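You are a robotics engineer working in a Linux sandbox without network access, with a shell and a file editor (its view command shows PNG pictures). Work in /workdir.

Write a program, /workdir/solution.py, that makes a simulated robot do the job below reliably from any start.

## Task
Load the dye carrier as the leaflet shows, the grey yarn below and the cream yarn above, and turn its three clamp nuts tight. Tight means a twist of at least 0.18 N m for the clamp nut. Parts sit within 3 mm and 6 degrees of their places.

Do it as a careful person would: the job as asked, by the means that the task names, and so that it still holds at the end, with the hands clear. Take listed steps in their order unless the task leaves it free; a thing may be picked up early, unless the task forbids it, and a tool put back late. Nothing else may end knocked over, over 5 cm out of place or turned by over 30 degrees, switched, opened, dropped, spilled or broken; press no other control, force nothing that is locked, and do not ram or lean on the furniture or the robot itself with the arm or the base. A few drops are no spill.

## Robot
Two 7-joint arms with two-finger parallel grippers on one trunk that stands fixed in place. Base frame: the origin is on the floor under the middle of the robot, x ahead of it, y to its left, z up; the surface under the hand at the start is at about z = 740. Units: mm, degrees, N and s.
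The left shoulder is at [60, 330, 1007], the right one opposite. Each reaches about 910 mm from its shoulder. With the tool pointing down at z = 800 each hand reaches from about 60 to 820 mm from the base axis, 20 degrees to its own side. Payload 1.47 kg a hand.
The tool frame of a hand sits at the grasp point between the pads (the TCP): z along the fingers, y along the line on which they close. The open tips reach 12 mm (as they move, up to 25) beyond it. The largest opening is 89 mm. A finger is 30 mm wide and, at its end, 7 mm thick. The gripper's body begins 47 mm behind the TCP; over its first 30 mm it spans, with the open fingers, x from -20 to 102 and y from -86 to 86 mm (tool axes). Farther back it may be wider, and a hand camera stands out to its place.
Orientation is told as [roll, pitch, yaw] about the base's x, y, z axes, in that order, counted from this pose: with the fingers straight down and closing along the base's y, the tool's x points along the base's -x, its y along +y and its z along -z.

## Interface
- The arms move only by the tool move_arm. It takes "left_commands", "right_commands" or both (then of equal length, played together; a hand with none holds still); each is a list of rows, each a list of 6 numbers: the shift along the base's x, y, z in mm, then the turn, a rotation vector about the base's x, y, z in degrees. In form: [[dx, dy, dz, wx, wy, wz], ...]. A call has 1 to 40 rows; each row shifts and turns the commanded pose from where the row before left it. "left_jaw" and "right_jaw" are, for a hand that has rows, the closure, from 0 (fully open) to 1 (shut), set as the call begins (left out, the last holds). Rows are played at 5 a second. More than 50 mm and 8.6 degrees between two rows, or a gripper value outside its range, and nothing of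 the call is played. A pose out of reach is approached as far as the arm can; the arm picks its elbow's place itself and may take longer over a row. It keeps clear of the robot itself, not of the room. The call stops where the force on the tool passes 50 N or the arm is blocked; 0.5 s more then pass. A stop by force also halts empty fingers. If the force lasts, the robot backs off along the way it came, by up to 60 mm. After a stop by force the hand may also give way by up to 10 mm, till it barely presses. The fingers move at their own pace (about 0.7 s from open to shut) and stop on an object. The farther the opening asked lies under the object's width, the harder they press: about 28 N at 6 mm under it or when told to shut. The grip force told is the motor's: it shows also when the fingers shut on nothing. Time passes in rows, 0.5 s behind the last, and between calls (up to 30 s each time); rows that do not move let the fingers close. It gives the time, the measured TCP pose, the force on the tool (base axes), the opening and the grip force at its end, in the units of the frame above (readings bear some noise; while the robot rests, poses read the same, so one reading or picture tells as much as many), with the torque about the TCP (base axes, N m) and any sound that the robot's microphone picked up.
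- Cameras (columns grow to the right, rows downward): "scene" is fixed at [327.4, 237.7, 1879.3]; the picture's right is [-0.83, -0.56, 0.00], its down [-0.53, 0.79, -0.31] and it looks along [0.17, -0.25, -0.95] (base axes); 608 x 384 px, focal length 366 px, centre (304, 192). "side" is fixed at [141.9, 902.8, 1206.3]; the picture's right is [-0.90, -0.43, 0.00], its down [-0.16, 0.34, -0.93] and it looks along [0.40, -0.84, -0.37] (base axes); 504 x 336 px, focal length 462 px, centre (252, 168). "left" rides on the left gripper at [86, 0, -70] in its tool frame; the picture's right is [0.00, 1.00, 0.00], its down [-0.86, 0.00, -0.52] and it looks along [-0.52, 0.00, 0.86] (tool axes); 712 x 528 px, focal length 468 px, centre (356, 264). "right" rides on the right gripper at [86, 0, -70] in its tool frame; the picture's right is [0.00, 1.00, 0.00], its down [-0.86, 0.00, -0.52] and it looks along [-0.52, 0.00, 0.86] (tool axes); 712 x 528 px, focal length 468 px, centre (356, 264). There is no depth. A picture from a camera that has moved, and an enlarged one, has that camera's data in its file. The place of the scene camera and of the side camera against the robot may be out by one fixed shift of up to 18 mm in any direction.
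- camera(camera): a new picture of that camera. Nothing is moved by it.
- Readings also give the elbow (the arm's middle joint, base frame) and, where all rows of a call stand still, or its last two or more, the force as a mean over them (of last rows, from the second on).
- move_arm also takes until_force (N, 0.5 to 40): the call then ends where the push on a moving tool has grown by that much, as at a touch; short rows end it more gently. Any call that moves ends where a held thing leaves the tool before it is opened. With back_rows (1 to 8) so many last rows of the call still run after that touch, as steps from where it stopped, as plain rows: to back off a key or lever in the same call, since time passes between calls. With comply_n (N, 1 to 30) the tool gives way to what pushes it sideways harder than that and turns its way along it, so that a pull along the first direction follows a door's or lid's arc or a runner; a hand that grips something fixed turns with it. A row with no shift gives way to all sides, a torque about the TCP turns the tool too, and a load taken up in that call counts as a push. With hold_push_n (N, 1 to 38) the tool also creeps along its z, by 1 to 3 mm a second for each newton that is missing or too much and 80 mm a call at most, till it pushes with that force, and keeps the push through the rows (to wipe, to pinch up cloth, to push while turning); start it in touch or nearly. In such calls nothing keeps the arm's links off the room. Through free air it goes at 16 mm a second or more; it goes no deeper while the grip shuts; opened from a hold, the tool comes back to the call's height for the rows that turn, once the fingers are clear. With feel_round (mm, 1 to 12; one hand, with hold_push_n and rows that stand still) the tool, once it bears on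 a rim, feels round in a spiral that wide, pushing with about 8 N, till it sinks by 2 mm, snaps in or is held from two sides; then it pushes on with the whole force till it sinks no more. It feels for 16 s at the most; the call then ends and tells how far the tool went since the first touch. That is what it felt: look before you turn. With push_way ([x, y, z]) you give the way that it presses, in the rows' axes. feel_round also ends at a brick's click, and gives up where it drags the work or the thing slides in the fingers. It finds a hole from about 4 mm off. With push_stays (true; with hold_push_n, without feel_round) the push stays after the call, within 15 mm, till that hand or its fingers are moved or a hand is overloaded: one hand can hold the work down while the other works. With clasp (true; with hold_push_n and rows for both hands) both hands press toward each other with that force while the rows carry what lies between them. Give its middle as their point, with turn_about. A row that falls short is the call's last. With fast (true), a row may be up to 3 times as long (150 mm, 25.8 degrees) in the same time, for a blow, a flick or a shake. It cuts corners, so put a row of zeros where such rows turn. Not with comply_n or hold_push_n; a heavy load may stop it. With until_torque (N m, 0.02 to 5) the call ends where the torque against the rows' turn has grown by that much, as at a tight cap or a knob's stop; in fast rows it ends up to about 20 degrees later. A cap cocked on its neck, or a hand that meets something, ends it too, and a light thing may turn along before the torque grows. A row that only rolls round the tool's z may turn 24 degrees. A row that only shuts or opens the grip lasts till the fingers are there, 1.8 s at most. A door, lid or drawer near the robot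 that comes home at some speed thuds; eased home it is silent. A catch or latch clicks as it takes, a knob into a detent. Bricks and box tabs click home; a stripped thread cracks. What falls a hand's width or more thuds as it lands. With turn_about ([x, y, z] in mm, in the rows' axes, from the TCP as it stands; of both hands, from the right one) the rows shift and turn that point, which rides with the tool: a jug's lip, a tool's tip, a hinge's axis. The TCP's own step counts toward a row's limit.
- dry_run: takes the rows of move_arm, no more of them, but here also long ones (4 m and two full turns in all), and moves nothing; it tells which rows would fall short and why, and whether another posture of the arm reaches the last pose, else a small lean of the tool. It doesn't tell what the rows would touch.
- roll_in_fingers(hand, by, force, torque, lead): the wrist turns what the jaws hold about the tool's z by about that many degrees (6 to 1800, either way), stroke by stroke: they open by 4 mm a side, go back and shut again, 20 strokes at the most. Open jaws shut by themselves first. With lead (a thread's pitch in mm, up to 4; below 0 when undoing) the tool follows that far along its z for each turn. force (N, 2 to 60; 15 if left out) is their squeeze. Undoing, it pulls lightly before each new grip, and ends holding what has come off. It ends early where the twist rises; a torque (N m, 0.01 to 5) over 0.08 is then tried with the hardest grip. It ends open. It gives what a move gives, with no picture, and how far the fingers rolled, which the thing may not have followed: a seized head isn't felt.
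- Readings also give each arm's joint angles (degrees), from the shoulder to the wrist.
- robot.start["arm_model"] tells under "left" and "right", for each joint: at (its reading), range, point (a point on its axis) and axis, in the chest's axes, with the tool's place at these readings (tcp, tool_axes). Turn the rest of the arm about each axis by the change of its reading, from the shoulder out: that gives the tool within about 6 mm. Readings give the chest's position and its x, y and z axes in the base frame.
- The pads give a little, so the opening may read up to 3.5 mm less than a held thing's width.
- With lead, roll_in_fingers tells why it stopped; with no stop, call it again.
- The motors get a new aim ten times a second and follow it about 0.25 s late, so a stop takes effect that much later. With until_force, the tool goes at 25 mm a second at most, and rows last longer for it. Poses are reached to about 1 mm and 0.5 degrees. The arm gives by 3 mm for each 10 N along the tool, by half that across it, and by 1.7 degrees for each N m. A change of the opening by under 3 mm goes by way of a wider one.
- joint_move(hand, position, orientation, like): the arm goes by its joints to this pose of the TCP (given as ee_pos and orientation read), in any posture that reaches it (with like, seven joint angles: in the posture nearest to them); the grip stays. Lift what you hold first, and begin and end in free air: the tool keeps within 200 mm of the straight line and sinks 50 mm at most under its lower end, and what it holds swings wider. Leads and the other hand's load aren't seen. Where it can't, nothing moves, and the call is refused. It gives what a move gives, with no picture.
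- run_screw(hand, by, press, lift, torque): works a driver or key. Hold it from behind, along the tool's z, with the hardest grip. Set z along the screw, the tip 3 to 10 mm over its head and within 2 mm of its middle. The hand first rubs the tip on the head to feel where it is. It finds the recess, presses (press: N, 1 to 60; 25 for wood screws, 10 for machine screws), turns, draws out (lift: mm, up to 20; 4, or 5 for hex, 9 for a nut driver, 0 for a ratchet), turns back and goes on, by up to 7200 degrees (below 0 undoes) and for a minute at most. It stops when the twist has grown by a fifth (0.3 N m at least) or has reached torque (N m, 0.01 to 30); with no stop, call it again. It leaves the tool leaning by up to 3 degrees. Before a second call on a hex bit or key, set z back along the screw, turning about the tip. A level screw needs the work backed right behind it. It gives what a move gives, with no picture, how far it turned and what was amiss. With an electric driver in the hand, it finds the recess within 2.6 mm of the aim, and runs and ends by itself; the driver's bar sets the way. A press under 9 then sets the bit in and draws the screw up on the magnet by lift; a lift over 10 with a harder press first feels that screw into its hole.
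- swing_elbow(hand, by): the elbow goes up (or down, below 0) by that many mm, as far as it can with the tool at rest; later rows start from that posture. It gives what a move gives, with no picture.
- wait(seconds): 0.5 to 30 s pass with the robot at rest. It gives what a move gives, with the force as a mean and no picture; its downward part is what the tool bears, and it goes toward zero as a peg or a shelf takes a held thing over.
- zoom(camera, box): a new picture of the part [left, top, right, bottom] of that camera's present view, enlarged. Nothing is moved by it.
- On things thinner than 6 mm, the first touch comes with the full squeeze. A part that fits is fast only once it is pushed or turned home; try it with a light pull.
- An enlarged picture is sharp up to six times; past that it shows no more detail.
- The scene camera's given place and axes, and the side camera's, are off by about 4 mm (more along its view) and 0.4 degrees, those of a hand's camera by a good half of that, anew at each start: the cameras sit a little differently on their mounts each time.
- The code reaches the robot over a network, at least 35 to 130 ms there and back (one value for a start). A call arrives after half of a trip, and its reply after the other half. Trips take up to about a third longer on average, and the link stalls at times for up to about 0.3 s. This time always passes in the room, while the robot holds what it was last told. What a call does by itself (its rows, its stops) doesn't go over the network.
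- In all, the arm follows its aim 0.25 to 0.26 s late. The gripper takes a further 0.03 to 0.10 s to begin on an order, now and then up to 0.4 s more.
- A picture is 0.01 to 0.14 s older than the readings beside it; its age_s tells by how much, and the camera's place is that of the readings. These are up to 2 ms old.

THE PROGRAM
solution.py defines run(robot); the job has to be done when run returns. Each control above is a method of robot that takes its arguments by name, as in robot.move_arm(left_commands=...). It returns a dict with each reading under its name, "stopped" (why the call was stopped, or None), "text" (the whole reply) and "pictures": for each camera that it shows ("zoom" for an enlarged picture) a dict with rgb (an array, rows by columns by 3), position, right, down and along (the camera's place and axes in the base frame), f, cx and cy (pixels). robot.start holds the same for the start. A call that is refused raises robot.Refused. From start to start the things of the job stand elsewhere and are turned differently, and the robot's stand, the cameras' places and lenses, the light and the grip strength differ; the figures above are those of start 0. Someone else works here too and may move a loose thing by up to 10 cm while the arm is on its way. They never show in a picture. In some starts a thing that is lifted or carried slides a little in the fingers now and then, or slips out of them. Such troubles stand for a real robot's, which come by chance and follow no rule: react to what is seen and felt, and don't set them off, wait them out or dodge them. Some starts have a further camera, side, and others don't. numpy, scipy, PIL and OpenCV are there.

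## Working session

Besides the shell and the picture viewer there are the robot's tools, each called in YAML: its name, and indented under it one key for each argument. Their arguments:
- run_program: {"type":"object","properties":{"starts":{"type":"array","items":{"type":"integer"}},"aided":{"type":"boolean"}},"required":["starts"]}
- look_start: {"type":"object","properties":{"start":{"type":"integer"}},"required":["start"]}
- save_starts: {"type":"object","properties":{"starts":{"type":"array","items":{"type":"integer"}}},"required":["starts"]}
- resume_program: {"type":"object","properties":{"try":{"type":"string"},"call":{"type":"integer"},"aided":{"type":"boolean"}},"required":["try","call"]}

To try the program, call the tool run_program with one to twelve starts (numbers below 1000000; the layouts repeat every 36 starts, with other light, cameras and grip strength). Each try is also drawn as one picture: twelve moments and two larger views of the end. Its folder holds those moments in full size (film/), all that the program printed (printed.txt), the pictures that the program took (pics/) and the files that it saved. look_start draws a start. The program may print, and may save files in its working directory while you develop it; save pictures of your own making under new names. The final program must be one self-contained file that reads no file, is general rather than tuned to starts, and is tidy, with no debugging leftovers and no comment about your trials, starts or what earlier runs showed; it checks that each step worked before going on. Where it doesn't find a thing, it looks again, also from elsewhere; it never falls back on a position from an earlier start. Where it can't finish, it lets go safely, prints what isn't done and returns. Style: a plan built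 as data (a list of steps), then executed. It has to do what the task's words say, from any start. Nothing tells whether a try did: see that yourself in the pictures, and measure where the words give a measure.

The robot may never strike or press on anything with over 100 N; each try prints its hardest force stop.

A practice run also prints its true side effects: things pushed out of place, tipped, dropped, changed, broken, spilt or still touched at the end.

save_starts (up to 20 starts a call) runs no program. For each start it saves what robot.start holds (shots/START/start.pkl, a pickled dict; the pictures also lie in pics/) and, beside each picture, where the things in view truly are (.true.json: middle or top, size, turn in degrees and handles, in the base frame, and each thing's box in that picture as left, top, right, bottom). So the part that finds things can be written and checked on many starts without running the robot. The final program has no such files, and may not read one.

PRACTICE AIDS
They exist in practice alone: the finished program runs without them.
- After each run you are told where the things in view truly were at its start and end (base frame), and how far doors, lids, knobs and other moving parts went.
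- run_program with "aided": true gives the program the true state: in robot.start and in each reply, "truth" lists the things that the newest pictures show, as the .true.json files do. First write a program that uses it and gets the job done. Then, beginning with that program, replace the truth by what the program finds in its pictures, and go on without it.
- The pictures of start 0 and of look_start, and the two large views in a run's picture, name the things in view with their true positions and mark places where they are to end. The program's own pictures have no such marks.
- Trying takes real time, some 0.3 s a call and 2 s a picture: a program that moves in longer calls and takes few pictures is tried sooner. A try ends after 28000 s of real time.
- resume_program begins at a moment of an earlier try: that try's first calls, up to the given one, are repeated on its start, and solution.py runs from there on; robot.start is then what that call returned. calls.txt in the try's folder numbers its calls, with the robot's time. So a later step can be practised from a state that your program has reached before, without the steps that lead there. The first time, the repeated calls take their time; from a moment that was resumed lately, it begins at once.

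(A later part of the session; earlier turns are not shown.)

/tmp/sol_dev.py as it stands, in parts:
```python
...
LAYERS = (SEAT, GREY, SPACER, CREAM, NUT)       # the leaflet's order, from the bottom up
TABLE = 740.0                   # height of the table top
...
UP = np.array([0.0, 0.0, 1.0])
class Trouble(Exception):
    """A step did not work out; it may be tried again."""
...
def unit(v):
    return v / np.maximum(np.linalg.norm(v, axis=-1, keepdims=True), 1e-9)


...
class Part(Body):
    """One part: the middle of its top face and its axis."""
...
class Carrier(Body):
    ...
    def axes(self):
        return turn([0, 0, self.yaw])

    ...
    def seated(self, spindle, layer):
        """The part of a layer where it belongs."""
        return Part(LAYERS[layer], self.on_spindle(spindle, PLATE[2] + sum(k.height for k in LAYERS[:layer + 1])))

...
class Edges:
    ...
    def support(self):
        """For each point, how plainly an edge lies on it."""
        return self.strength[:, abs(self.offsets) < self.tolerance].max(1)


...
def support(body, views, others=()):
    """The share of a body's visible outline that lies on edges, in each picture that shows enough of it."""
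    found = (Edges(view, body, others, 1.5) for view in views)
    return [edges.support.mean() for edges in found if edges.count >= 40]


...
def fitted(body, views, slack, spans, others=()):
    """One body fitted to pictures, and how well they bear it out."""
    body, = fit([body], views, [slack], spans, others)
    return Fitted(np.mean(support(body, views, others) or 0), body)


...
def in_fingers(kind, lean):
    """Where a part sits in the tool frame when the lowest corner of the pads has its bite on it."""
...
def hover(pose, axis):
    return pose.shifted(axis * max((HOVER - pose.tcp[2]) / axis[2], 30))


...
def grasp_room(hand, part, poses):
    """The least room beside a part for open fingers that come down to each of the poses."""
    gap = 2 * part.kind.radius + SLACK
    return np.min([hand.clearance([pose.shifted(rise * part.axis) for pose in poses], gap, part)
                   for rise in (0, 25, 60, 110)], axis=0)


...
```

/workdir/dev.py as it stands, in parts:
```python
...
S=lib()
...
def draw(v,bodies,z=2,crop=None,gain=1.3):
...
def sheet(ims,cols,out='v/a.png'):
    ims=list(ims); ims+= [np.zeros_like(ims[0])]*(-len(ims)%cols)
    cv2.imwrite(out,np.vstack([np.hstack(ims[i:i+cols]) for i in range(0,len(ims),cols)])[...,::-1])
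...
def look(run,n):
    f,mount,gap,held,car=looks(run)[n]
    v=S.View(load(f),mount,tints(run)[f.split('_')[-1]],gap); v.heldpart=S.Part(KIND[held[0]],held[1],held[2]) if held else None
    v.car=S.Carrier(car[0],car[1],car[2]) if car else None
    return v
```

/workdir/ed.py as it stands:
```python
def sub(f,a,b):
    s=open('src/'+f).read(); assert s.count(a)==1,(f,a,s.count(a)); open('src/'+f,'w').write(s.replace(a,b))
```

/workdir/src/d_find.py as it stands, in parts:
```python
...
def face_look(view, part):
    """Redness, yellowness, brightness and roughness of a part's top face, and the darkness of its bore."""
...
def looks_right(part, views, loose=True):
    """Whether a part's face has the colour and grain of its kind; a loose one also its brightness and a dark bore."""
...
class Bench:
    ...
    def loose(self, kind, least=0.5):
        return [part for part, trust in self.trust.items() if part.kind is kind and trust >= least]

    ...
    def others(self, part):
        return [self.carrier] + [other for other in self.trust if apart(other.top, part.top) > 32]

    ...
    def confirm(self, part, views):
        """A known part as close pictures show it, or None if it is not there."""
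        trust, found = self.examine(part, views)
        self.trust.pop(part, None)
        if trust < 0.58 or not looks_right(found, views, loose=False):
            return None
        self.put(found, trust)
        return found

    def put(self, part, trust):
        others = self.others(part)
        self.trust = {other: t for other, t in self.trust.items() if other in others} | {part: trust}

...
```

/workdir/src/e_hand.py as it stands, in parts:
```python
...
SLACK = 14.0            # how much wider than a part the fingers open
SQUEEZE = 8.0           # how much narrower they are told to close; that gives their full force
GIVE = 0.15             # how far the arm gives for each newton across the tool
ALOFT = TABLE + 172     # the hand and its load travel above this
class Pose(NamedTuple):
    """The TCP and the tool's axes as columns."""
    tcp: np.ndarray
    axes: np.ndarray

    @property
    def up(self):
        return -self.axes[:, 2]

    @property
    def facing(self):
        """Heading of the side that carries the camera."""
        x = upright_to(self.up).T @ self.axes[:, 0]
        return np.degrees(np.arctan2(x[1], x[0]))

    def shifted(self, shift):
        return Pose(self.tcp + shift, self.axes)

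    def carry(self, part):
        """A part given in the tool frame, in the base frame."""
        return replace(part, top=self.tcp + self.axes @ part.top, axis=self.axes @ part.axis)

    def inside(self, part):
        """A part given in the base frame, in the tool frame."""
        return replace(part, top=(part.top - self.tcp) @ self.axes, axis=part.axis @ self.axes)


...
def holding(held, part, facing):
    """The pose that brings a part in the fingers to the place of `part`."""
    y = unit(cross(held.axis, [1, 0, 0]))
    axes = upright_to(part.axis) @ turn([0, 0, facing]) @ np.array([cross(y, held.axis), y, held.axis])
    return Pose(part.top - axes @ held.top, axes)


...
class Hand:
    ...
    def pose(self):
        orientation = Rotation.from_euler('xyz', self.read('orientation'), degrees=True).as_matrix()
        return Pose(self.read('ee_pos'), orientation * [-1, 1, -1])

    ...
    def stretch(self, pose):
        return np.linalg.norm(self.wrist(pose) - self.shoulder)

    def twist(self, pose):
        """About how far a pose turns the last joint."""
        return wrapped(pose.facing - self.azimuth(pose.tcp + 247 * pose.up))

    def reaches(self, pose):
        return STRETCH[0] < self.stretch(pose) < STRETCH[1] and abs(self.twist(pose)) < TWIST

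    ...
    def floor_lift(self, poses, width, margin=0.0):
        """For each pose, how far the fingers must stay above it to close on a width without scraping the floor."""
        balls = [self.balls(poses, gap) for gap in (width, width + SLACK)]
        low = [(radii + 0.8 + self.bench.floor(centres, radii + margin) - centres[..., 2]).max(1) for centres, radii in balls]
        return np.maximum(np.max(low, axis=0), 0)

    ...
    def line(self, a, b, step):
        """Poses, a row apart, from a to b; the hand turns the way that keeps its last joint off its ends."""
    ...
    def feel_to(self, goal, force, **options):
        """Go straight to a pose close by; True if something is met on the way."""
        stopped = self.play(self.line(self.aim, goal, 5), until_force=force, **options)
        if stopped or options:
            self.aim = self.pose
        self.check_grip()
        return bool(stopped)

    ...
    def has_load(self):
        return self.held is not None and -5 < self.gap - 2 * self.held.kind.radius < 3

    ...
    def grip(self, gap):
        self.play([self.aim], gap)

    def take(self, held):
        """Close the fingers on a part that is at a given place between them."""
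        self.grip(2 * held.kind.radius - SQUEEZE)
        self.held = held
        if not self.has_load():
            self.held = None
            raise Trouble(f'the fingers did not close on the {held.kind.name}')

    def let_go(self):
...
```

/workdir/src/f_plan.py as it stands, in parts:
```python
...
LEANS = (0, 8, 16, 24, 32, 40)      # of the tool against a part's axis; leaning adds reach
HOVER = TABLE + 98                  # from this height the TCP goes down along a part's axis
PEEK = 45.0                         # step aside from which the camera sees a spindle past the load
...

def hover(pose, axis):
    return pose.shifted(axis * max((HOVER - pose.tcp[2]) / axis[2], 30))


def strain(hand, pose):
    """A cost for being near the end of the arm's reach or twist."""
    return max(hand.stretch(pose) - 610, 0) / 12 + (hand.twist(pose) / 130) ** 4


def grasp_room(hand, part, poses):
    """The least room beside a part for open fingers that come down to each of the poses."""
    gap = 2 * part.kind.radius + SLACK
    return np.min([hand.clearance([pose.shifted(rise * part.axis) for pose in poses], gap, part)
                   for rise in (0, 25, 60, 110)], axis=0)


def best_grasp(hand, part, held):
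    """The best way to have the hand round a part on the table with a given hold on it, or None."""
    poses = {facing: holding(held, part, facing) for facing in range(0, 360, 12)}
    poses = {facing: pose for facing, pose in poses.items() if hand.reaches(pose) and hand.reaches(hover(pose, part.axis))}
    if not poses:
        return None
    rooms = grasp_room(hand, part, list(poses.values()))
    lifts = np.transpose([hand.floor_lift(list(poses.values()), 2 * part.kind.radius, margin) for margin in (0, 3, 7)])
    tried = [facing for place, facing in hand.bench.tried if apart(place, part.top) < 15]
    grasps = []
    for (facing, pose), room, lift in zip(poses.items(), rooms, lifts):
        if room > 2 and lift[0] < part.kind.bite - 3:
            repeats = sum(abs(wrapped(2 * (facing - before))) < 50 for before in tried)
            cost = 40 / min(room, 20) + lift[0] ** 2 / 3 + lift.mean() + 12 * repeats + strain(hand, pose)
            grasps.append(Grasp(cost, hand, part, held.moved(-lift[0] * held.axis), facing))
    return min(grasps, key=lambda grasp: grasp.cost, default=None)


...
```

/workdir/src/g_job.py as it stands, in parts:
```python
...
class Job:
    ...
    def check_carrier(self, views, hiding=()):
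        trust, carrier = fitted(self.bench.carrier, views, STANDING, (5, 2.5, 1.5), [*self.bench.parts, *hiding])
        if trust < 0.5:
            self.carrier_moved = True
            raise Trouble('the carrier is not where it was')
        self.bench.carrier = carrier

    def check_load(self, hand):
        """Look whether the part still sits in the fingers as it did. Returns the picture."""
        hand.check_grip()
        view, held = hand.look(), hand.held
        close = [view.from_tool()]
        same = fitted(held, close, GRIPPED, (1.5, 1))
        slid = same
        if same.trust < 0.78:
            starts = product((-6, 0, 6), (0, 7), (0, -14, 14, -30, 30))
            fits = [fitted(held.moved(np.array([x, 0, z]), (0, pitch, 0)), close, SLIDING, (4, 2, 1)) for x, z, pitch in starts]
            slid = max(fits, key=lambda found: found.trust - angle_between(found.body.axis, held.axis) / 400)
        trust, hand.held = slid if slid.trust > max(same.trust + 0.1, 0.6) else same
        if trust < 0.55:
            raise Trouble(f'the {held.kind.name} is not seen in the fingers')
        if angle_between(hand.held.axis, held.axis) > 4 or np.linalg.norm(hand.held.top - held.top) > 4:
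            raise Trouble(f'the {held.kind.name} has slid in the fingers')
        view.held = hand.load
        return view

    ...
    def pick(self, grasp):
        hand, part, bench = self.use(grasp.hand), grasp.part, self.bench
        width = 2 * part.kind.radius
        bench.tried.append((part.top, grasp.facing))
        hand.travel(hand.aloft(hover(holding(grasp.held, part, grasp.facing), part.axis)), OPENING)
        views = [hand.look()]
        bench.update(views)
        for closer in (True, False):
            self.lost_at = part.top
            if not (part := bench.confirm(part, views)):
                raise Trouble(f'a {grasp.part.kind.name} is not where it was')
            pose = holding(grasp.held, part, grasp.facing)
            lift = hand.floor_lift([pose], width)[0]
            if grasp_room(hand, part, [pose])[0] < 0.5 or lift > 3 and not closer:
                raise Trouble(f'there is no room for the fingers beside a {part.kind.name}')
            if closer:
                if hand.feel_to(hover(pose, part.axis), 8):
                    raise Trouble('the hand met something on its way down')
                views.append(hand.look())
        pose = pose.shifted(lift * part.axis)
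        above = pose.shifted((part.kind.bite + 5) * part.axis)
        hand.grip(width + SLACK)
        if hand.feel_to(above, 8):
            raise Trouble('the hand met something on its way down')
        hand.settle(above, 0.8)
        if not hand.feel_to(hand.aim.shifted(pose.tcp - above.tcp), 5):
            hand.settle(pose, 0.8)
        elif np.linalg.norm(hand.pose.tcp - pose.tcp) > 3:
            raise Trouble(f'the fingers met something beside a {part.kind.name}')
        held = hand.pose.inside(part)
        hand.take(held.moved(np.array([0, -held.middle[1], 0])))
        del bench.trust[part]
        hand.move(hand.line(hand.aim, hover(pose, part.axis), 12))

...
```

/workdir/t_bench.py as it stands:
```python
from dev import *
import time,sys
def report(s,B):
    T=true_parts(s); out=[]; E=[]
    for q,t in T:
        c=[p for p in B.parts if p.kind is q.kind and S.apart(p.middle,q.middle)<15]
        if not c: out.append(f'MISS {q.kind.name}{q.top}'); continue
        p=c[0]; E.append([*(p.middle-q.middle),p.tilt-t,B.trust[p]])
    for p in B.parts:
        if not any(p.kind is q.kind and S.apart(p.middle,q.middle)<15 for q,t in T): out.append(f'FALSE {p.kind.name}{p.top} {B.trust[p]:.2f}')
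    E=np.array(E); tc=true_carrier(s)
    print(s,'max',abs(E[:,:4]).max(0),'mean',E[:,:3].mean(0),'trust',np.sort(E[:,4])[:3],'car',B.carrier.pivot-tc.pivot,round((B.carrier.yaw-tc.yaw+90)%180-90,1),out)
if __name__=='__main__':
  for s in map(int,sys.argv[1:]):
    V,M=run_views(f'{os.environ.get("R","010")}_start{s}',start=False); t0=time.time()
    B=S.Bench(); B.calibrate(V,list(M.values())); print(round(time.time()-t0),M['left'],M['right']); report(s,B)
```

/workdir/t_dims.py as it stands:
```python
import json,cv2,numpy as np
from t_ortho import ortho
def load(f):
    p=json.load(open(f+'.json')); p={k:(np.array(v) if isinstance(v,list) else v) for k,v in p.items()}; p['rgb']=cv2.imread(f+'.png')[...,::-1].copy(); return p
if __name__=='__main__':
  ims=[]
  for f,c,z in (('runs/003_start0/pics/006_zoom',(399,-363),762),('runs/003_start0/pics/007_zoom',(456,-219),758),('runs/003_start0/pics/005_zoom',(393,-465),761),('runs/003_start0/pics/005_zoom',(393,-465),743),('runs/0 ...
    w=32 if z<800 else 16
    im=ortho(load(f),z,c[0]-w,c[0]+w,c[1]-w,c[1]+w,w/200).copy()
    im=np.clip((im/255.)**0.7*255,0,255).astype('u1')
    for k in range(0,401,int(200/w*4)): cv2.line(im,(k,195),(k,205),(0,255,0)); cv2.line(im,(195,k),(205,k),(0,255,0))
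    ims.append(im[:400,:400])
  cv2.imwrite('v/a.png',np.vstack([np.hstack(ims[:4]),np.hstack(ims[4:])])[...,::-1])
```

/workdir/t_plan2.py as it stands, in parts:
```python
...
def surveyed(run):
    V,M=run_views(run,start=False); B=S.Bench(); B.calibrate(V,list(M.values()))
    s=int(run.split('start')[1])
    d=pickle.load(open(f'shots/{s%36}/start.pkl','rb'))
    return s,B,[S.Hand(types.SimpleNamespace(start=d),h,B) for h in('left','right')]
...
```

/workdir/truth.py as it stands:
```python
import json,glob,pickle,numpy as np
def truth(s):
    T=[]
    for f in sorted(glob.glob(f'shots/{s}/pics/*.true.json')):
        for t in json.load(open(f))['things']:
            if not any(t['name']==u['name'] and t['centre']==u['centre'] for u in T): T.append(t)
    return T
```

```bash
cd /workdir; export W=170; grep -h ELBOW runs/020_*/log.txt | sed 's/  */ /g' | awk '$1>3' | cut -c1-120| head; grep -H SOUND runs/020_*/log.txt | head; grep -h calibrated runs/020_start35/log.txt | sed 's/  */ /g' | cut -c100-200; ./lg 020_start26 | grep "pick G\|TROUBLE\|confirm\|put_down" | sed -n 7,24p; echo; ./lg 020_start34 | grep "pick G\|TROUBLE\|confirm\|put_down" | sed -n 4,15p; export OMP_NUM_THREADS=1; cat > t_35.py <<'E'
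from t_plan2 import *
s,B,H=surveyed('020_start35'); report(s,B); print(B.wall)
for p in B.loose(S.SPACER):
    print(p.top,p.axis,p.tilt)
    h=H[1]
    for lean in S.LEANS:
        held=S.in_fingers(S.SPACER,lean)
        poses={f:S.holding(held,p,f) for f in range(0,360,12)}
        ok={f:q for f,q in poses.items() if h.reaches(q) and h.reaches(S.hover(q,p.axis))}
        if ok and p.tilt:
            r=S.grasp_room(h,p,list(ok.values())); l=h.floor_lift(list(ok.values()),47.6)
            print('  ',lean,[(f,int(a),round(float(b),1)) for f,a,b in zip(ok,r,l) if a>-40 and b<7])
E
python3 t_35.py
```

```text
 441 786.3 ELBOW [ 27.3 -380.4 1298. ] [ 447.9 -347.9 1053. ] [ 32.3 -20.7 -29.4 120.6 -10.1 77.8 -6.1]
 127 237.7 ELBOW [ 24.7 -387.1 1293.5] [ 463.2 -295.5 1042. ] [ 36.6 -21.2 -27.6 124.3 -9.6 69.9 -5.9]
 199 372.1 ELBOW [ -19. -375.8 1290.3] [ 424.5 -191.5 1005.8] [ 26.3 -27.5 -7.9 140.6 3.8 53.1 -14.4]
 591 1086.7 ELBOW [ 36.4 -411.4 1291.9] [ 469.7 -299.1 1044.5] [ 52.2 -23.3 -40. 122.3 -16.9 72. 1.8]
 712 1335.2 ELBOW [ 27.3 -386.3 1298.5] [ 459.8 -301.7 1044.2] [ 37.8 -20.5 -28.5 122.7 -11. 72.8 -2.9]
 568 1035.1 ELBOW [ 56.8 -396.1 1293.6] [ 469.7 -295.5 1038.1] [ 53.4 -18.6 -42.2 118.8 -12.8 75.5 17.9]
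 674 1263.6 ELBOW [ 23.4 -378.1 1298.6] [ 451.2 -338.9 1051.4] [ 29.7 -20.2 -26.1 121.2 -9.2 76.3 -9.7]
 419 787.8 ELBOW [ 12. -375.8 1298.4] [ 438. -369.8 1060.8] [ 24. -21.9 -24.9 121.1 -9. 78.8 -17.9]
 502 994.0 ELBOW [ 11.9 -379.2 1298.1] [ 439.5 -370.4 1059.5] [ 26.9 -21.8 -27.4 120.6 -9.8 79.1 -16.9]
 569 1134.5 ELBOW [ 174.1 -377.4 1275. ] [ 428.9 -598.7 791.4] [-15. 15.5 -20.9 131.1 9.9 35. -19.5]
runs/020_start26/log.txt: 347  665.7    SOUND heard: thud
runs/020_start27/log.txt: 208  410.6    SOUND heard: thud
runs/020_start31/log.txt: 520  934.3    SOUND heard: thud
runs/020_start34/log.txt: 246  473.9    SOUND heard: thud
.17, 0.07, 0.07])] car[624.83 -28.4 740. ]90.02 15 2 1 -584.0094498849771 [0.86 0.89 0.87 0.89 0.89 0
 123 232.4 pick G(13.3 left steel[387.58 -337.89 759.89][-0.46 -0.05 0.89] lean 40 f348)
 136 257.5 TROUBLE pick the left hand did not get to its place
 140 260.0 pick G(17.2 left steel[387.58 -337.89 759.89][-0.46 -0.05 0.89] lean 40 f264)
 146 270.5 confirm steel[387.45 -337.64 759.87][-0.39 -0.06 0.92] 0.87 [0.87]
 148 275.9 confirm steel[387.64 -337.74 759.91][-0.37 -0.07 0.92] 0.84 [0.83 0.8]
 148 275.9 TROUBLE pick there is no room for the fingers beside a steel seat
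 152 279.9 pick G(17.2 left steel[387.64 -337.74 759.91][-0.37 -0.07 0.92] lean 40 f300)
 158 288.1 confirm steel[387.68 -337.82 759.87][-0.3 -0.07 0.95] 0.9 [0.9]
 158 288.1 TROUBLE pick there is no room for the fingers beside a steel seat
 162 291.2 pick G(11.8 right steel[387.68 -337.82 759.87][-0.3 -0.07 0.95] lean 32 f228)
 175 314.7 confirm steel[387.87 -338.67 759.85][-0.3 -0.07 0.95] 0.86 [0.86]
 177 320.2 confirm steel[387.74 -338.61 759.82][-0.34 -0.1 0.94] 0.86 [0.86 0.87]
 198 356.0 pick G(5.8 left grey [675.06 471.38 788.62][0.32 0.03 0.95] lean 8 f12)
 206 381.3 confirm grey [674.6 471.43 788.65][0.29 0.05 0.96] 0.78 [0.73]
 208 386.7 confirm grey [675.45 471.41 788.84][0.31 0.03 0.95] 0.8 [0.72 0.82]
 230 421.0 pick G(3.8 left grey [449.86 418.74 791.] lean 0 f12)
 233 437.9 confirm grey [450.18 418.82 791.] 0.76 [0.76]
 235 443.1 confirm None 0 [0.77 0.22]

 98 182.2 pick G(8.3 left steel[531.02 -86.17 753.] lean 0 f336)
 105 201.6 confirm None 0 [0.57]
 105 201.6 TROUBLE pick a steel seat is not where it was
 119 229.4 pick G(7.6 left steel[450.73 -179.83 753.] lean 0 f312)
 131 255.9 confirm None 0 [0.62]
 131 255.9 TROUBLE pick a steel seat is not where it was
 135 258.8 pick G(7.6 left steel[450.35 -180.7 753.] lean 0 f276)
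 139 269.6 confirm steel[450.1 -180.37 753.] 0.73 [0.58]
 141 274.9 confirm steel[449.98 -180.45 753.] 0.78 [0.71 0.84]
 163 306.6 pick G(8.5 left steel[531.14 -86.57 753.] lean 0 f204)
 165 314.6 confirm steel[530.61 -85.81 753.] 0.69 [0.69]
 167 320.3 confirm steel[530.35 -85.95 753.] 0.68 [0.63 0.71]
35 max [0.72 0.83 0.6  1.1 ] mean [0.16 0.23 0.26] trust [0.71 0.75 0.79] car [-0.17  0.6  -0.  ] 0.0 []
-584.0094498849771
[ 429.72 -419.56  749.  ] [-0. -0.  1.] 0.0
[ 561.25 -482.04  755.18] [ 0.   -0.29  0.96] 16.8
   0 []
   8 []
   16 [(228, -38, 0.0), (312, -34, 0.0)]
   24 [(216, -27, 0.0), (228, -24, 0.0), (240, -30, 0.0), (252, -34, 0.0), (264, -36, 0.0), (276, -36, 0.0), (288, -34, 0.0), (300, -30, 0.0), (312, -24, 0.0), (324, -19, 0.0), (336, -32, 0.0)]
   32 [(204, -28, 0.0), (216, -8, 0.0), (228, -13, 0.0), (240, -16, 0.0), (252, -19, 0.0), (264, -20, 0.0), (276, -20, 0.0), (288, -19, 0.0), (300, -16, 0.0), (312, -13, 0.0), (324, -8, 0.0), (336, -14, 0.0), (348, -32, 0.8)]
   40 [(204, -9, 0.0), (216, 1, 0.0), (228, 0, 0.0), (240, -1, 0.0), (252, -2, 0.0), (264, -3, 0.0), (276, -3, 0.0), (288, -2, 0.0), (300, -1, 0.0), (312, 0, 0.0), (324, 1, 0.0), (336, -1, 0.0), (348, -17, 0.9)]
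[ 724.17 -488.91  754.92] [ 0.01 -0.28  0.96] 16.1
   8 []
   16 []
   24 [(288, -38, 0.0), (300, -34, 0.0), (312, -28, 0.0), (324, -30, 0.0)]
   32 [(264, -24, 0.0), (276, -24, 0.3), (288, -23, 0.0), (300, -20, 0.0), (312, -16, 0.0), (324, -12, 0.0), (336, -27, 0.0)]
   40 [(264, -6, 0.0), (276, -6, 0.4), (288, -6, 0.0), (300, -5, 0.0), (312, -4, 0.0), (324, -2, 0.0), (336, -11, 0.0), (348, -33, 0.7)]
```

```bash
cd /workdir && export OMP_NUM_THREADS=1; python3 - <<'E'
from dev import *
r='020_start34'; ims=[]
for n,p in ((105,[531,-86,753]),(131,[450.5,-180,753]),(139,[450.5,-180,753]),(165,[531,-86,753])):
    v=look(r,n); tr,q=S.fitted(S.Part(S.SEAT,np.array(p,float)),[v],S.STANDING,(4,2,1.5)); print(tr,q.top,np.array(S.face_look(v,q)))
    ims.append(draw(v,[q],3,(np.array(p,float),190)))
sheet(ims,4)
E
grep -h "confirm None" runs/019*/log.txt runs/020*/log.txt | sed 's/  */ /g'; grep -h "confirm [a-z]" runs/019*/log.txt runs/020*/log.txt | sed 's/.*confirm \(.....\).*\] \(0\.[0-9]*\) \[.*/\1 \2/' | sort -k1,1 -k2n | awk '{n[$1]++; if(n[$1]<=6) s[$1]=s[$1]" "$NF} END{for(k in s) print k,n[k],s[k]}'
```

```text
0.5719371306361185 [531.22 -86.36 753.  ] [ 0.01 -0.01  0.11  0.01  1.01]
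0.5770232683879879 [ 450.52 -180.46  753.  ] [ 0.01 -0.01  0.11  0.01  1.04]
0.7288675126637723 [ 450.12 -180.38  753.  ] [-0.   -0.05  0.71  0.02  1.16]
0.695812361818383 [530.64 -85.79 753.  ] [ 0.01 -0.01  0.13  0.01  1.03]
 356 649.9 confirm None 0 [0.77 0.09]
 235 443.1 confirm None 0 [0.77 0.22]
 147 293.3 confirm None 0 [0.86 0.23]
 105 201.6 confirm None 0 [0.57]
 131 255.9 confirm None 0 [0.62]
red 143  0.69 0.71 0.74 0.74 0.74 0.75
grey 152  0.65 0.65 0.66 0.68 0.69 0.69
cream 139  0.61 0.64 0.66 0.66 0.66 0.67
steel 158  0.64 0.65 0.65 0.67 0.68 0.68
clamp 144  0.68 0.69 0.71 0.71 0.72 0.72
```

View /workdir/v/a.png

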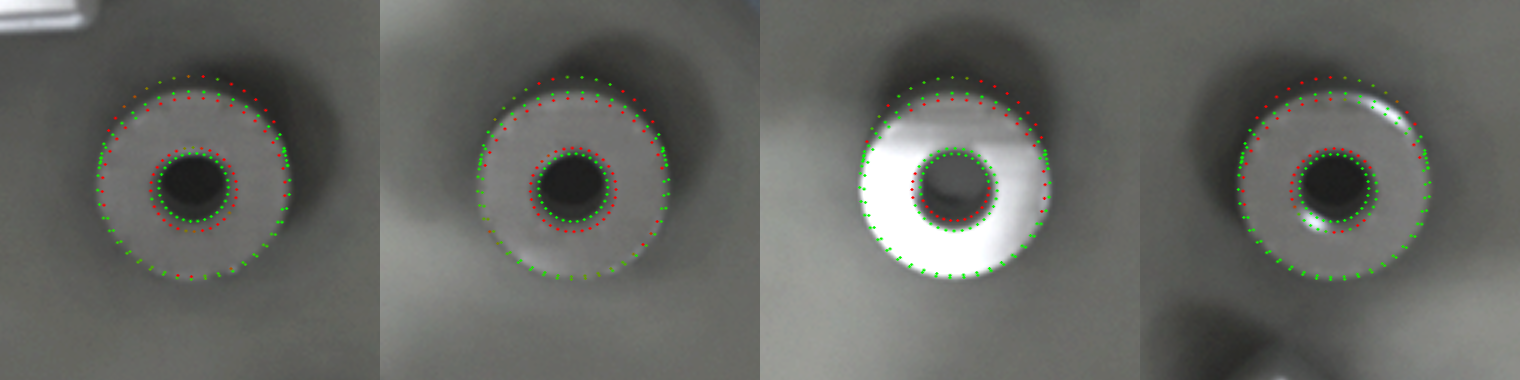

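```bash
cd /workdir && python3 - <<'E'
import glob,re,collections,numpy as np
R=collections.defaultdict(list)
for f in glob.glob('runs/0[12][089]_*/log.txt'):
    last=None
    for l in open(f):
        a=re.findall(r'\[([^\]]*)\]',l)
        if ' held ' in l and ' mv ' not in l and 'TROUB' not in l and a[-1].strip(): R['held '+l.split('held ')[1][:5]].append(float(a[-1]))
        if ' car[' in l and 'calib' not in l: R['car'].append(np.mean(list(map(float,a[-1].split()))))
        if 'on_spindle' in l: last=l.split('on_spindle ')[1][:5]
        if ' seated ' in l: R['seated '+last.strip()].append(np.mean(list(map(float,a[-1].split()))))
for k,v in sorted(R.items()): print(k,len(v),np.sort(v)[:8].round(2),np.median(v))
E
grep -h "left the tool" runs/0[12][089]_*/log.txt | grep " mv " | sed 's/  */ /g' | cut -c1-70; grep -h "TROUBLE" runs/0[12][089]_*/log.txt | grep -c slid; grep -h "left_jaw\|right_jaw" runs/020_*/log.txt | awk '{print $NF}' | awk '$1>15' | sort -n | uniq -c | awk '{printf "%s:%s ", $2,$1}' | cut -c1-400
```

```text
car 1042 [0.6  0.6  0.61 0.61 0.62 0.63 0.63 0.63] 0.8
held clamp 181 [0.58 0.6  0.61 0.63 0.63 0.64 0.64 0.64] 0.76
held cream 186 [0.69 0.7  0.7  0.71 0.72 0.72 0.72 0.73] 0.81
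held grey  192 [0.64 0.68 0.68 0.68 0.71 0.72 0.72 0.72] 0.83
held red s 188 [0.74 0.74 0.77 0.77 0.77 0.78 0.78 0.79] 0.86
held steel 204 [0.69 0.7  0.72 0.73 0.73 0.73 0.74 0.74] 0.8
seated clamp 90 [0.76 0.77 0.77 0.77 0.78 0.78 0.78 0.78] 0.835
seated cream 93 [0.69 0.69 0.69 0.7  0.71 0.72 0.72 0.72] 0.78
seated grey 97 [0.74 0.75 0.75 0.76 0.76 0.76 0.77 0.77] 0.82
seated red s 94 [0.72 0.74 0.76 0.78 0.78 0.78 0.79 0.79] 0.86
seated steel 102 [0.59 0.61 0.62 0.62 0.63 0.65 0.65 0.65] 0.74
 81 162.6 mv r 4 [] [ 548.8 -405.6 838.1] F [-0.3 0.2 0.1] T [-0.02 0.
 181 353.6 mv l 24 [] [604.4 570.2 960.1] F [ 2.1 -1.5 1.4] T [0.17 0.
 540 1095.5 mv l 6 [] [ 366.1 -116.4 837.9] F [-0.7 0. -0.3] T [ 0.02 
 347 665.7 mv r 4 [] [ 473.1 -423.2 940.8] F [-0.9 -0.2 0. ] T [ 0.01 
 208 410.6 mv l 17 [] [555.5 419.5 957.4] F [ 0.7 -3.7 0.5] T [ 0.4 0.
 521 935.3 mv r 4 [] [ 665.6 -213.9 939.9] F [0.4 0.4 0.8] T [-0.01 0.
 246 473.9 mv l 22 [] [585. 242.1 956.4] F [-0.8 -2.7 -2.3] T [ 0.4 -0
5
15.2:1 15.7:4 15.8:1 15.9:1 16.0:2 16.2:2 16.6:2 16.7:4 16.8:1 16.9:1 17.0:1 17.1:3 17.2:1 17.3:2 17.4:1 17.5:2 17.6:1 17.7:1 17.8:2 17.9:1 18.5:2 18.6:1 18.8:1 18.9:1 19.0:1 19.3:1 19.4:1 19.5:4 19.8:3 20.0:2 20.1:2 20.2:2 20.4:1 20.5:1 20.6:1 20.7:5 20.8:1 20.9:1 21.1:1 21.3:2 21.4:2 21.6:1 21.7:2 21.8:10 21.9:4 22.0:3 22.1:7 22.2:9 22.3:10 22.4:9 22.5:8 22.6:8 22.7:6 22.8:7 22.9:5 23.0:7 23.1:1
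```

```bash
cd /workdir && for s in 22 23 25 26 27 28 29 30 31 32 34; do echo -n "$s: "; for p in comply_n until_torque; do grep " mv .*$p" runs/020_start$s/log.txt | sed 's/.* gap //' | awk '{print $2}' | sort -n | awk '{a[NR]=$1} END{printf "%s %s %s | ", a[1],a[int(NR/2)],a[NR]}'; done; grep -B1 "  tight " runs/020_start$s/log.txt | grep " mv" | sed 's/.*T \[//;s/\].*//' | awk '{printf "%s ", $3}'; grep -c "tight False" runs/020_start$s/log.txt; done; W=150 ./lg 020_start22 | grep -A7 "tighten 1" | tail -4;  W=150 ./lg 020_start22 | grep -B2 -A1 "bring_over" | head -8; grep -h " mv .*\(comply_n\|until_torque\)" runs/019_*/log.txt | sed 's/.* gap //' | awk '{print int($2)}' | sort -n | uniq -c | tr '\n' ' '
```

```text
22: 22.3 27.3 28.0 | 22.2 27.2 28.3 | 0.37 0.4 0.37 0
23: 22.4 27.3 27.9 | 22.1 27.2 27.9 | 0.39 0.4 0.33 0
25: 15.6 16.3 20.2 | 15.9 17.3 19.9 | 0.35 0.4 0.34 0
26: 22.3 27.2 27.8 | 22.8 27.2 28.5 | 0.38 0.36 0.34 0
27: 21.1 25.0 27.8 | 21.8 26.8 27.9 | 0.41 0.44 0.51 0
28: 16.2 19.5 22.2 | 21.7 22.3 25.0 | 0.37 0.39 0.43 0
29: 22.6 27.0 27.7 | 21.9 27.0 28.3 | 0.32 0.33 0.38 0
30: 21.9 27.2 28.1 | 21.9 27.4 27.8 | 0.31 0.4 0.38 0
31: 16.4 21.7 25.4 | 21.3 23.9 27.8 | 0.32 0.41 0.34 0
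32: 27.0 27.5 28.1 | 22.4 27.1 28.0 | 0.44 0.37 0.32 0
34: 15.2 20.5 25.7 | 21.1 22.7 25.6 | 0.34 0.39 0.39 0
 546 1010.5 on_spindle clamp[592.13 109.27 895.53][0. 0. 1.]
 547 1012.9 mv l 8 ['until_force'] [591.1 110.7 904.3] F [-0.2 -0.1 0.2] T [0. -0.02 0.04] yaw -62.6 gap 45.3 0.1 
 551 1016.7 settled [-0.08 0.33 0.11] [0.04 0.13 0.02]
 552 1018.1 mv l 1 ['left_jaw'] [591.9 110.2 905.4] F [0.7 1.7 0.4] T [0.02 0.01 -0.01] yaw -62.6 gap 31.1 27.7 
 72 147.2 settled [0.59 0.22 -0.21] [0.17 -0.14 -0.1]
 73 148.7 mv r 1 ['right_jaw'] [408.5 -391.7 775.] F [0. -0.1 0.2] T [0.03 -0.01 0.] yaw 167.9 gap 35.0 27.8 
 74 150.4 bring_over right 0
 79 158.9 held steel[-0.16 -0.2 13.72][0. -0. -1.] [0.81]
--
 102 199.8 settled [0.4 -0.3 0.27] [0.12 0.18 0.05]
 103 201.3 mv r 1 ['right_jaw'] [611.4 -443.2 769.9] F [0.7 1. -0.3] T [0.03 -0.01 0.] yaw 167.9 gap 35.9 27.6 
 104 203.1 bring_over right 1
     29 22      10 23       3 25      44 26     224 27     108 28 
```

```bash
cd /workdir && python3 - <<'E'
from ed import sub
sub('e_hand.py','''        self.grip(2 * held.kind.radius - SQUEEZE)
        self.held = held
        if not self.has_load():
            self.held = None
            raise Trouble(f'the fingers did not close on the {held.kind.name}')
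''','''        self.grip(2 * held.kind.radius - 8)
        self.held = held
        if not self.has_load():
            self.held = None
            raise Trouble(f'the fingers did not close on the {held.kind.name}')
        self.grip(0)
''')
sub('e_hand.py','''SQUEEZE = 8.0           # how much narrower they are told to close; that gives their full force
''','')
sub('e_hand.py','''"""Close the fingers on a part that is at a given place between them."""''','''"""Close the fingers on a part that is at a given place between them, and squeeze it if it is there."""''')
sub('e_hand.py','''    def shifted(self, shift):
''','''    @property
    def exit(self):
        """The steepest way up that keeps the fingers as far from a part between them as they are."""
        return unit(UP - self.axes[2, 1] * self.axes[:, 1])

    def raised(self, by):
        return self.shifted(by * self.exit)

    def shifted(self, shift):
''')
sub('f_plan.py','''def hover(pose, axis):
    return pose.shifted(axis * max((HOVER - pose.tcp[2]) / axis[2], 30))
''','''def hover(pose):
    return pose.raised(max((HOVER - pose.tcp[2]) / pose.exit[2], 30))
''')
sub('f_plan.py',"HOVER = TABLE + 98                  # from this height the TCP goes down along a part's axis","HOVER = TABLE + 98                  # height of the TCP for the last look at a part")
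sub('f_plan.py','''    """A cost for being near the end of the arm's reach or twist."""
    return max(hand.stretch(pose) - 610, 0) / 12 + (hand.twist(pose) / 130) ** 4
''','''    """A cost for being near the end of the arm's reach or twist, or under the other arm."""
    return (max(hand.stretch(pose) - 610, 0) + max(-hand.sign * pose.tcp[1] - 220, 0)) / 12 + (hand.twist(pose) / 130) ** 4
''')
sub('f_plan.py',"pose.shifted(rise * part.axis) for pose in poses","pose.raised(rise) for pose in poses")
sub('f_plan.py',"hand.reaches(hover(pose, part.axis))","hand.reaches(hover(pose))")
sub('g_job.py',"hover(holding(grasp.held, part, grasp.facing), part.axis)","hover(holding(grasp.held, part, grasp.facing))")
sub('g_job.py',"if hand.feel_to(hover(pose, part.axis), 8):","if hand.feel_to(hover(pose), 8):")
sub('g_job.py',"lift > 3 and not closer","lift > max(3, 0.45 * part.kind.bite) and not closer")
sub('g_job.py','''        pose = pose.shifted(lift * part.axis)
        above = pose.shifted((part.kind.bite + 5) * part.axis)
''','''        pose = pose.raised(lift)
        above = pose.raised(part.kind.bite + 5)
''')
sub('g_job.py',"hand.line(hand.aim, hover(pose, part.axis), 12)","hand.line(hand.aim, hover(pose), 12)")
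sub('d_find.py','''        if trust < 0.58 or not looks_right(found, views, loose=False):
            return None
        self.put(found, trust)
''','''        if min(support(found, views, self.others(found)), default=0) < 0.45 or not looks_right(found, views, loose=False):
            return None
        self.put(found, max(trust, 0.6))
''')
sub('g_job.py',"        if trust < 0.55:\n            raise Trouble(f'the {held.kind.name} is not seen","        if trust < 0.5:\n            raise Trouble(f'the {held.kind.name} is not seen")
E
cat > t_neg.py <<'E'
from dev import *
import collections,sys
R=collections.defaultdict(list)
for run in sorted(glob.glob('runs/020_*'))[::2]+sorted(glob.glob('runs/019_*'))[::3]:
    run=run[5:]
    for l in open(f'runs/{run}/log.txt'):
        if ' seated ' in l:
            n=int(l.split()[0]); v=look(run,n); car=v.car
            layer=min(car.loads)
            if layer>=4: continue
            todo=[s for s in range(3) if car.loads[s]==layer]
            car.loads=list(car.loads); car.loads[todo[0]]+=1
            for s in todo[1:2]:
                k=S.LAYERS[layer]; q=car.seated(s,layer)
                tr,p=S.fitted(q,[v],S.THREADED,(3,1.5),[car])
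                if tr: R[k.name].append(tr*(1 if S.looks_right(p,[v],loose=False) else -1))
for k,a in R.items(): print(k,len(a),np.sort(a)[-8:],np.sort(a)[:3])
E
OMP_NUM_THREADS=1 python3 t_neg.py
```

```text
steel seat 19 [0.23 0.24 0.24 0.25 0.26 0.28 0.28 0.31] [-0.09  0.14  0.14]
grey yarn package 21 [0.29 0.3  0.3  0.3  0.31 0.31 0.35 0.39] [-0.24 -0.22 -0.22]
red spacer 17 [-0.77 -0.74 -0.73 -0.73 -0.7  -0.6  -0.59 -0.39] [-0.89 -0.87 -0.86]
cream yarn package 20 [-0.33 -0.33 -0.32 -0.32 -0.31 -0.28 -0.26  0.37] [-0.59 -0.52 -0.5 ]
```

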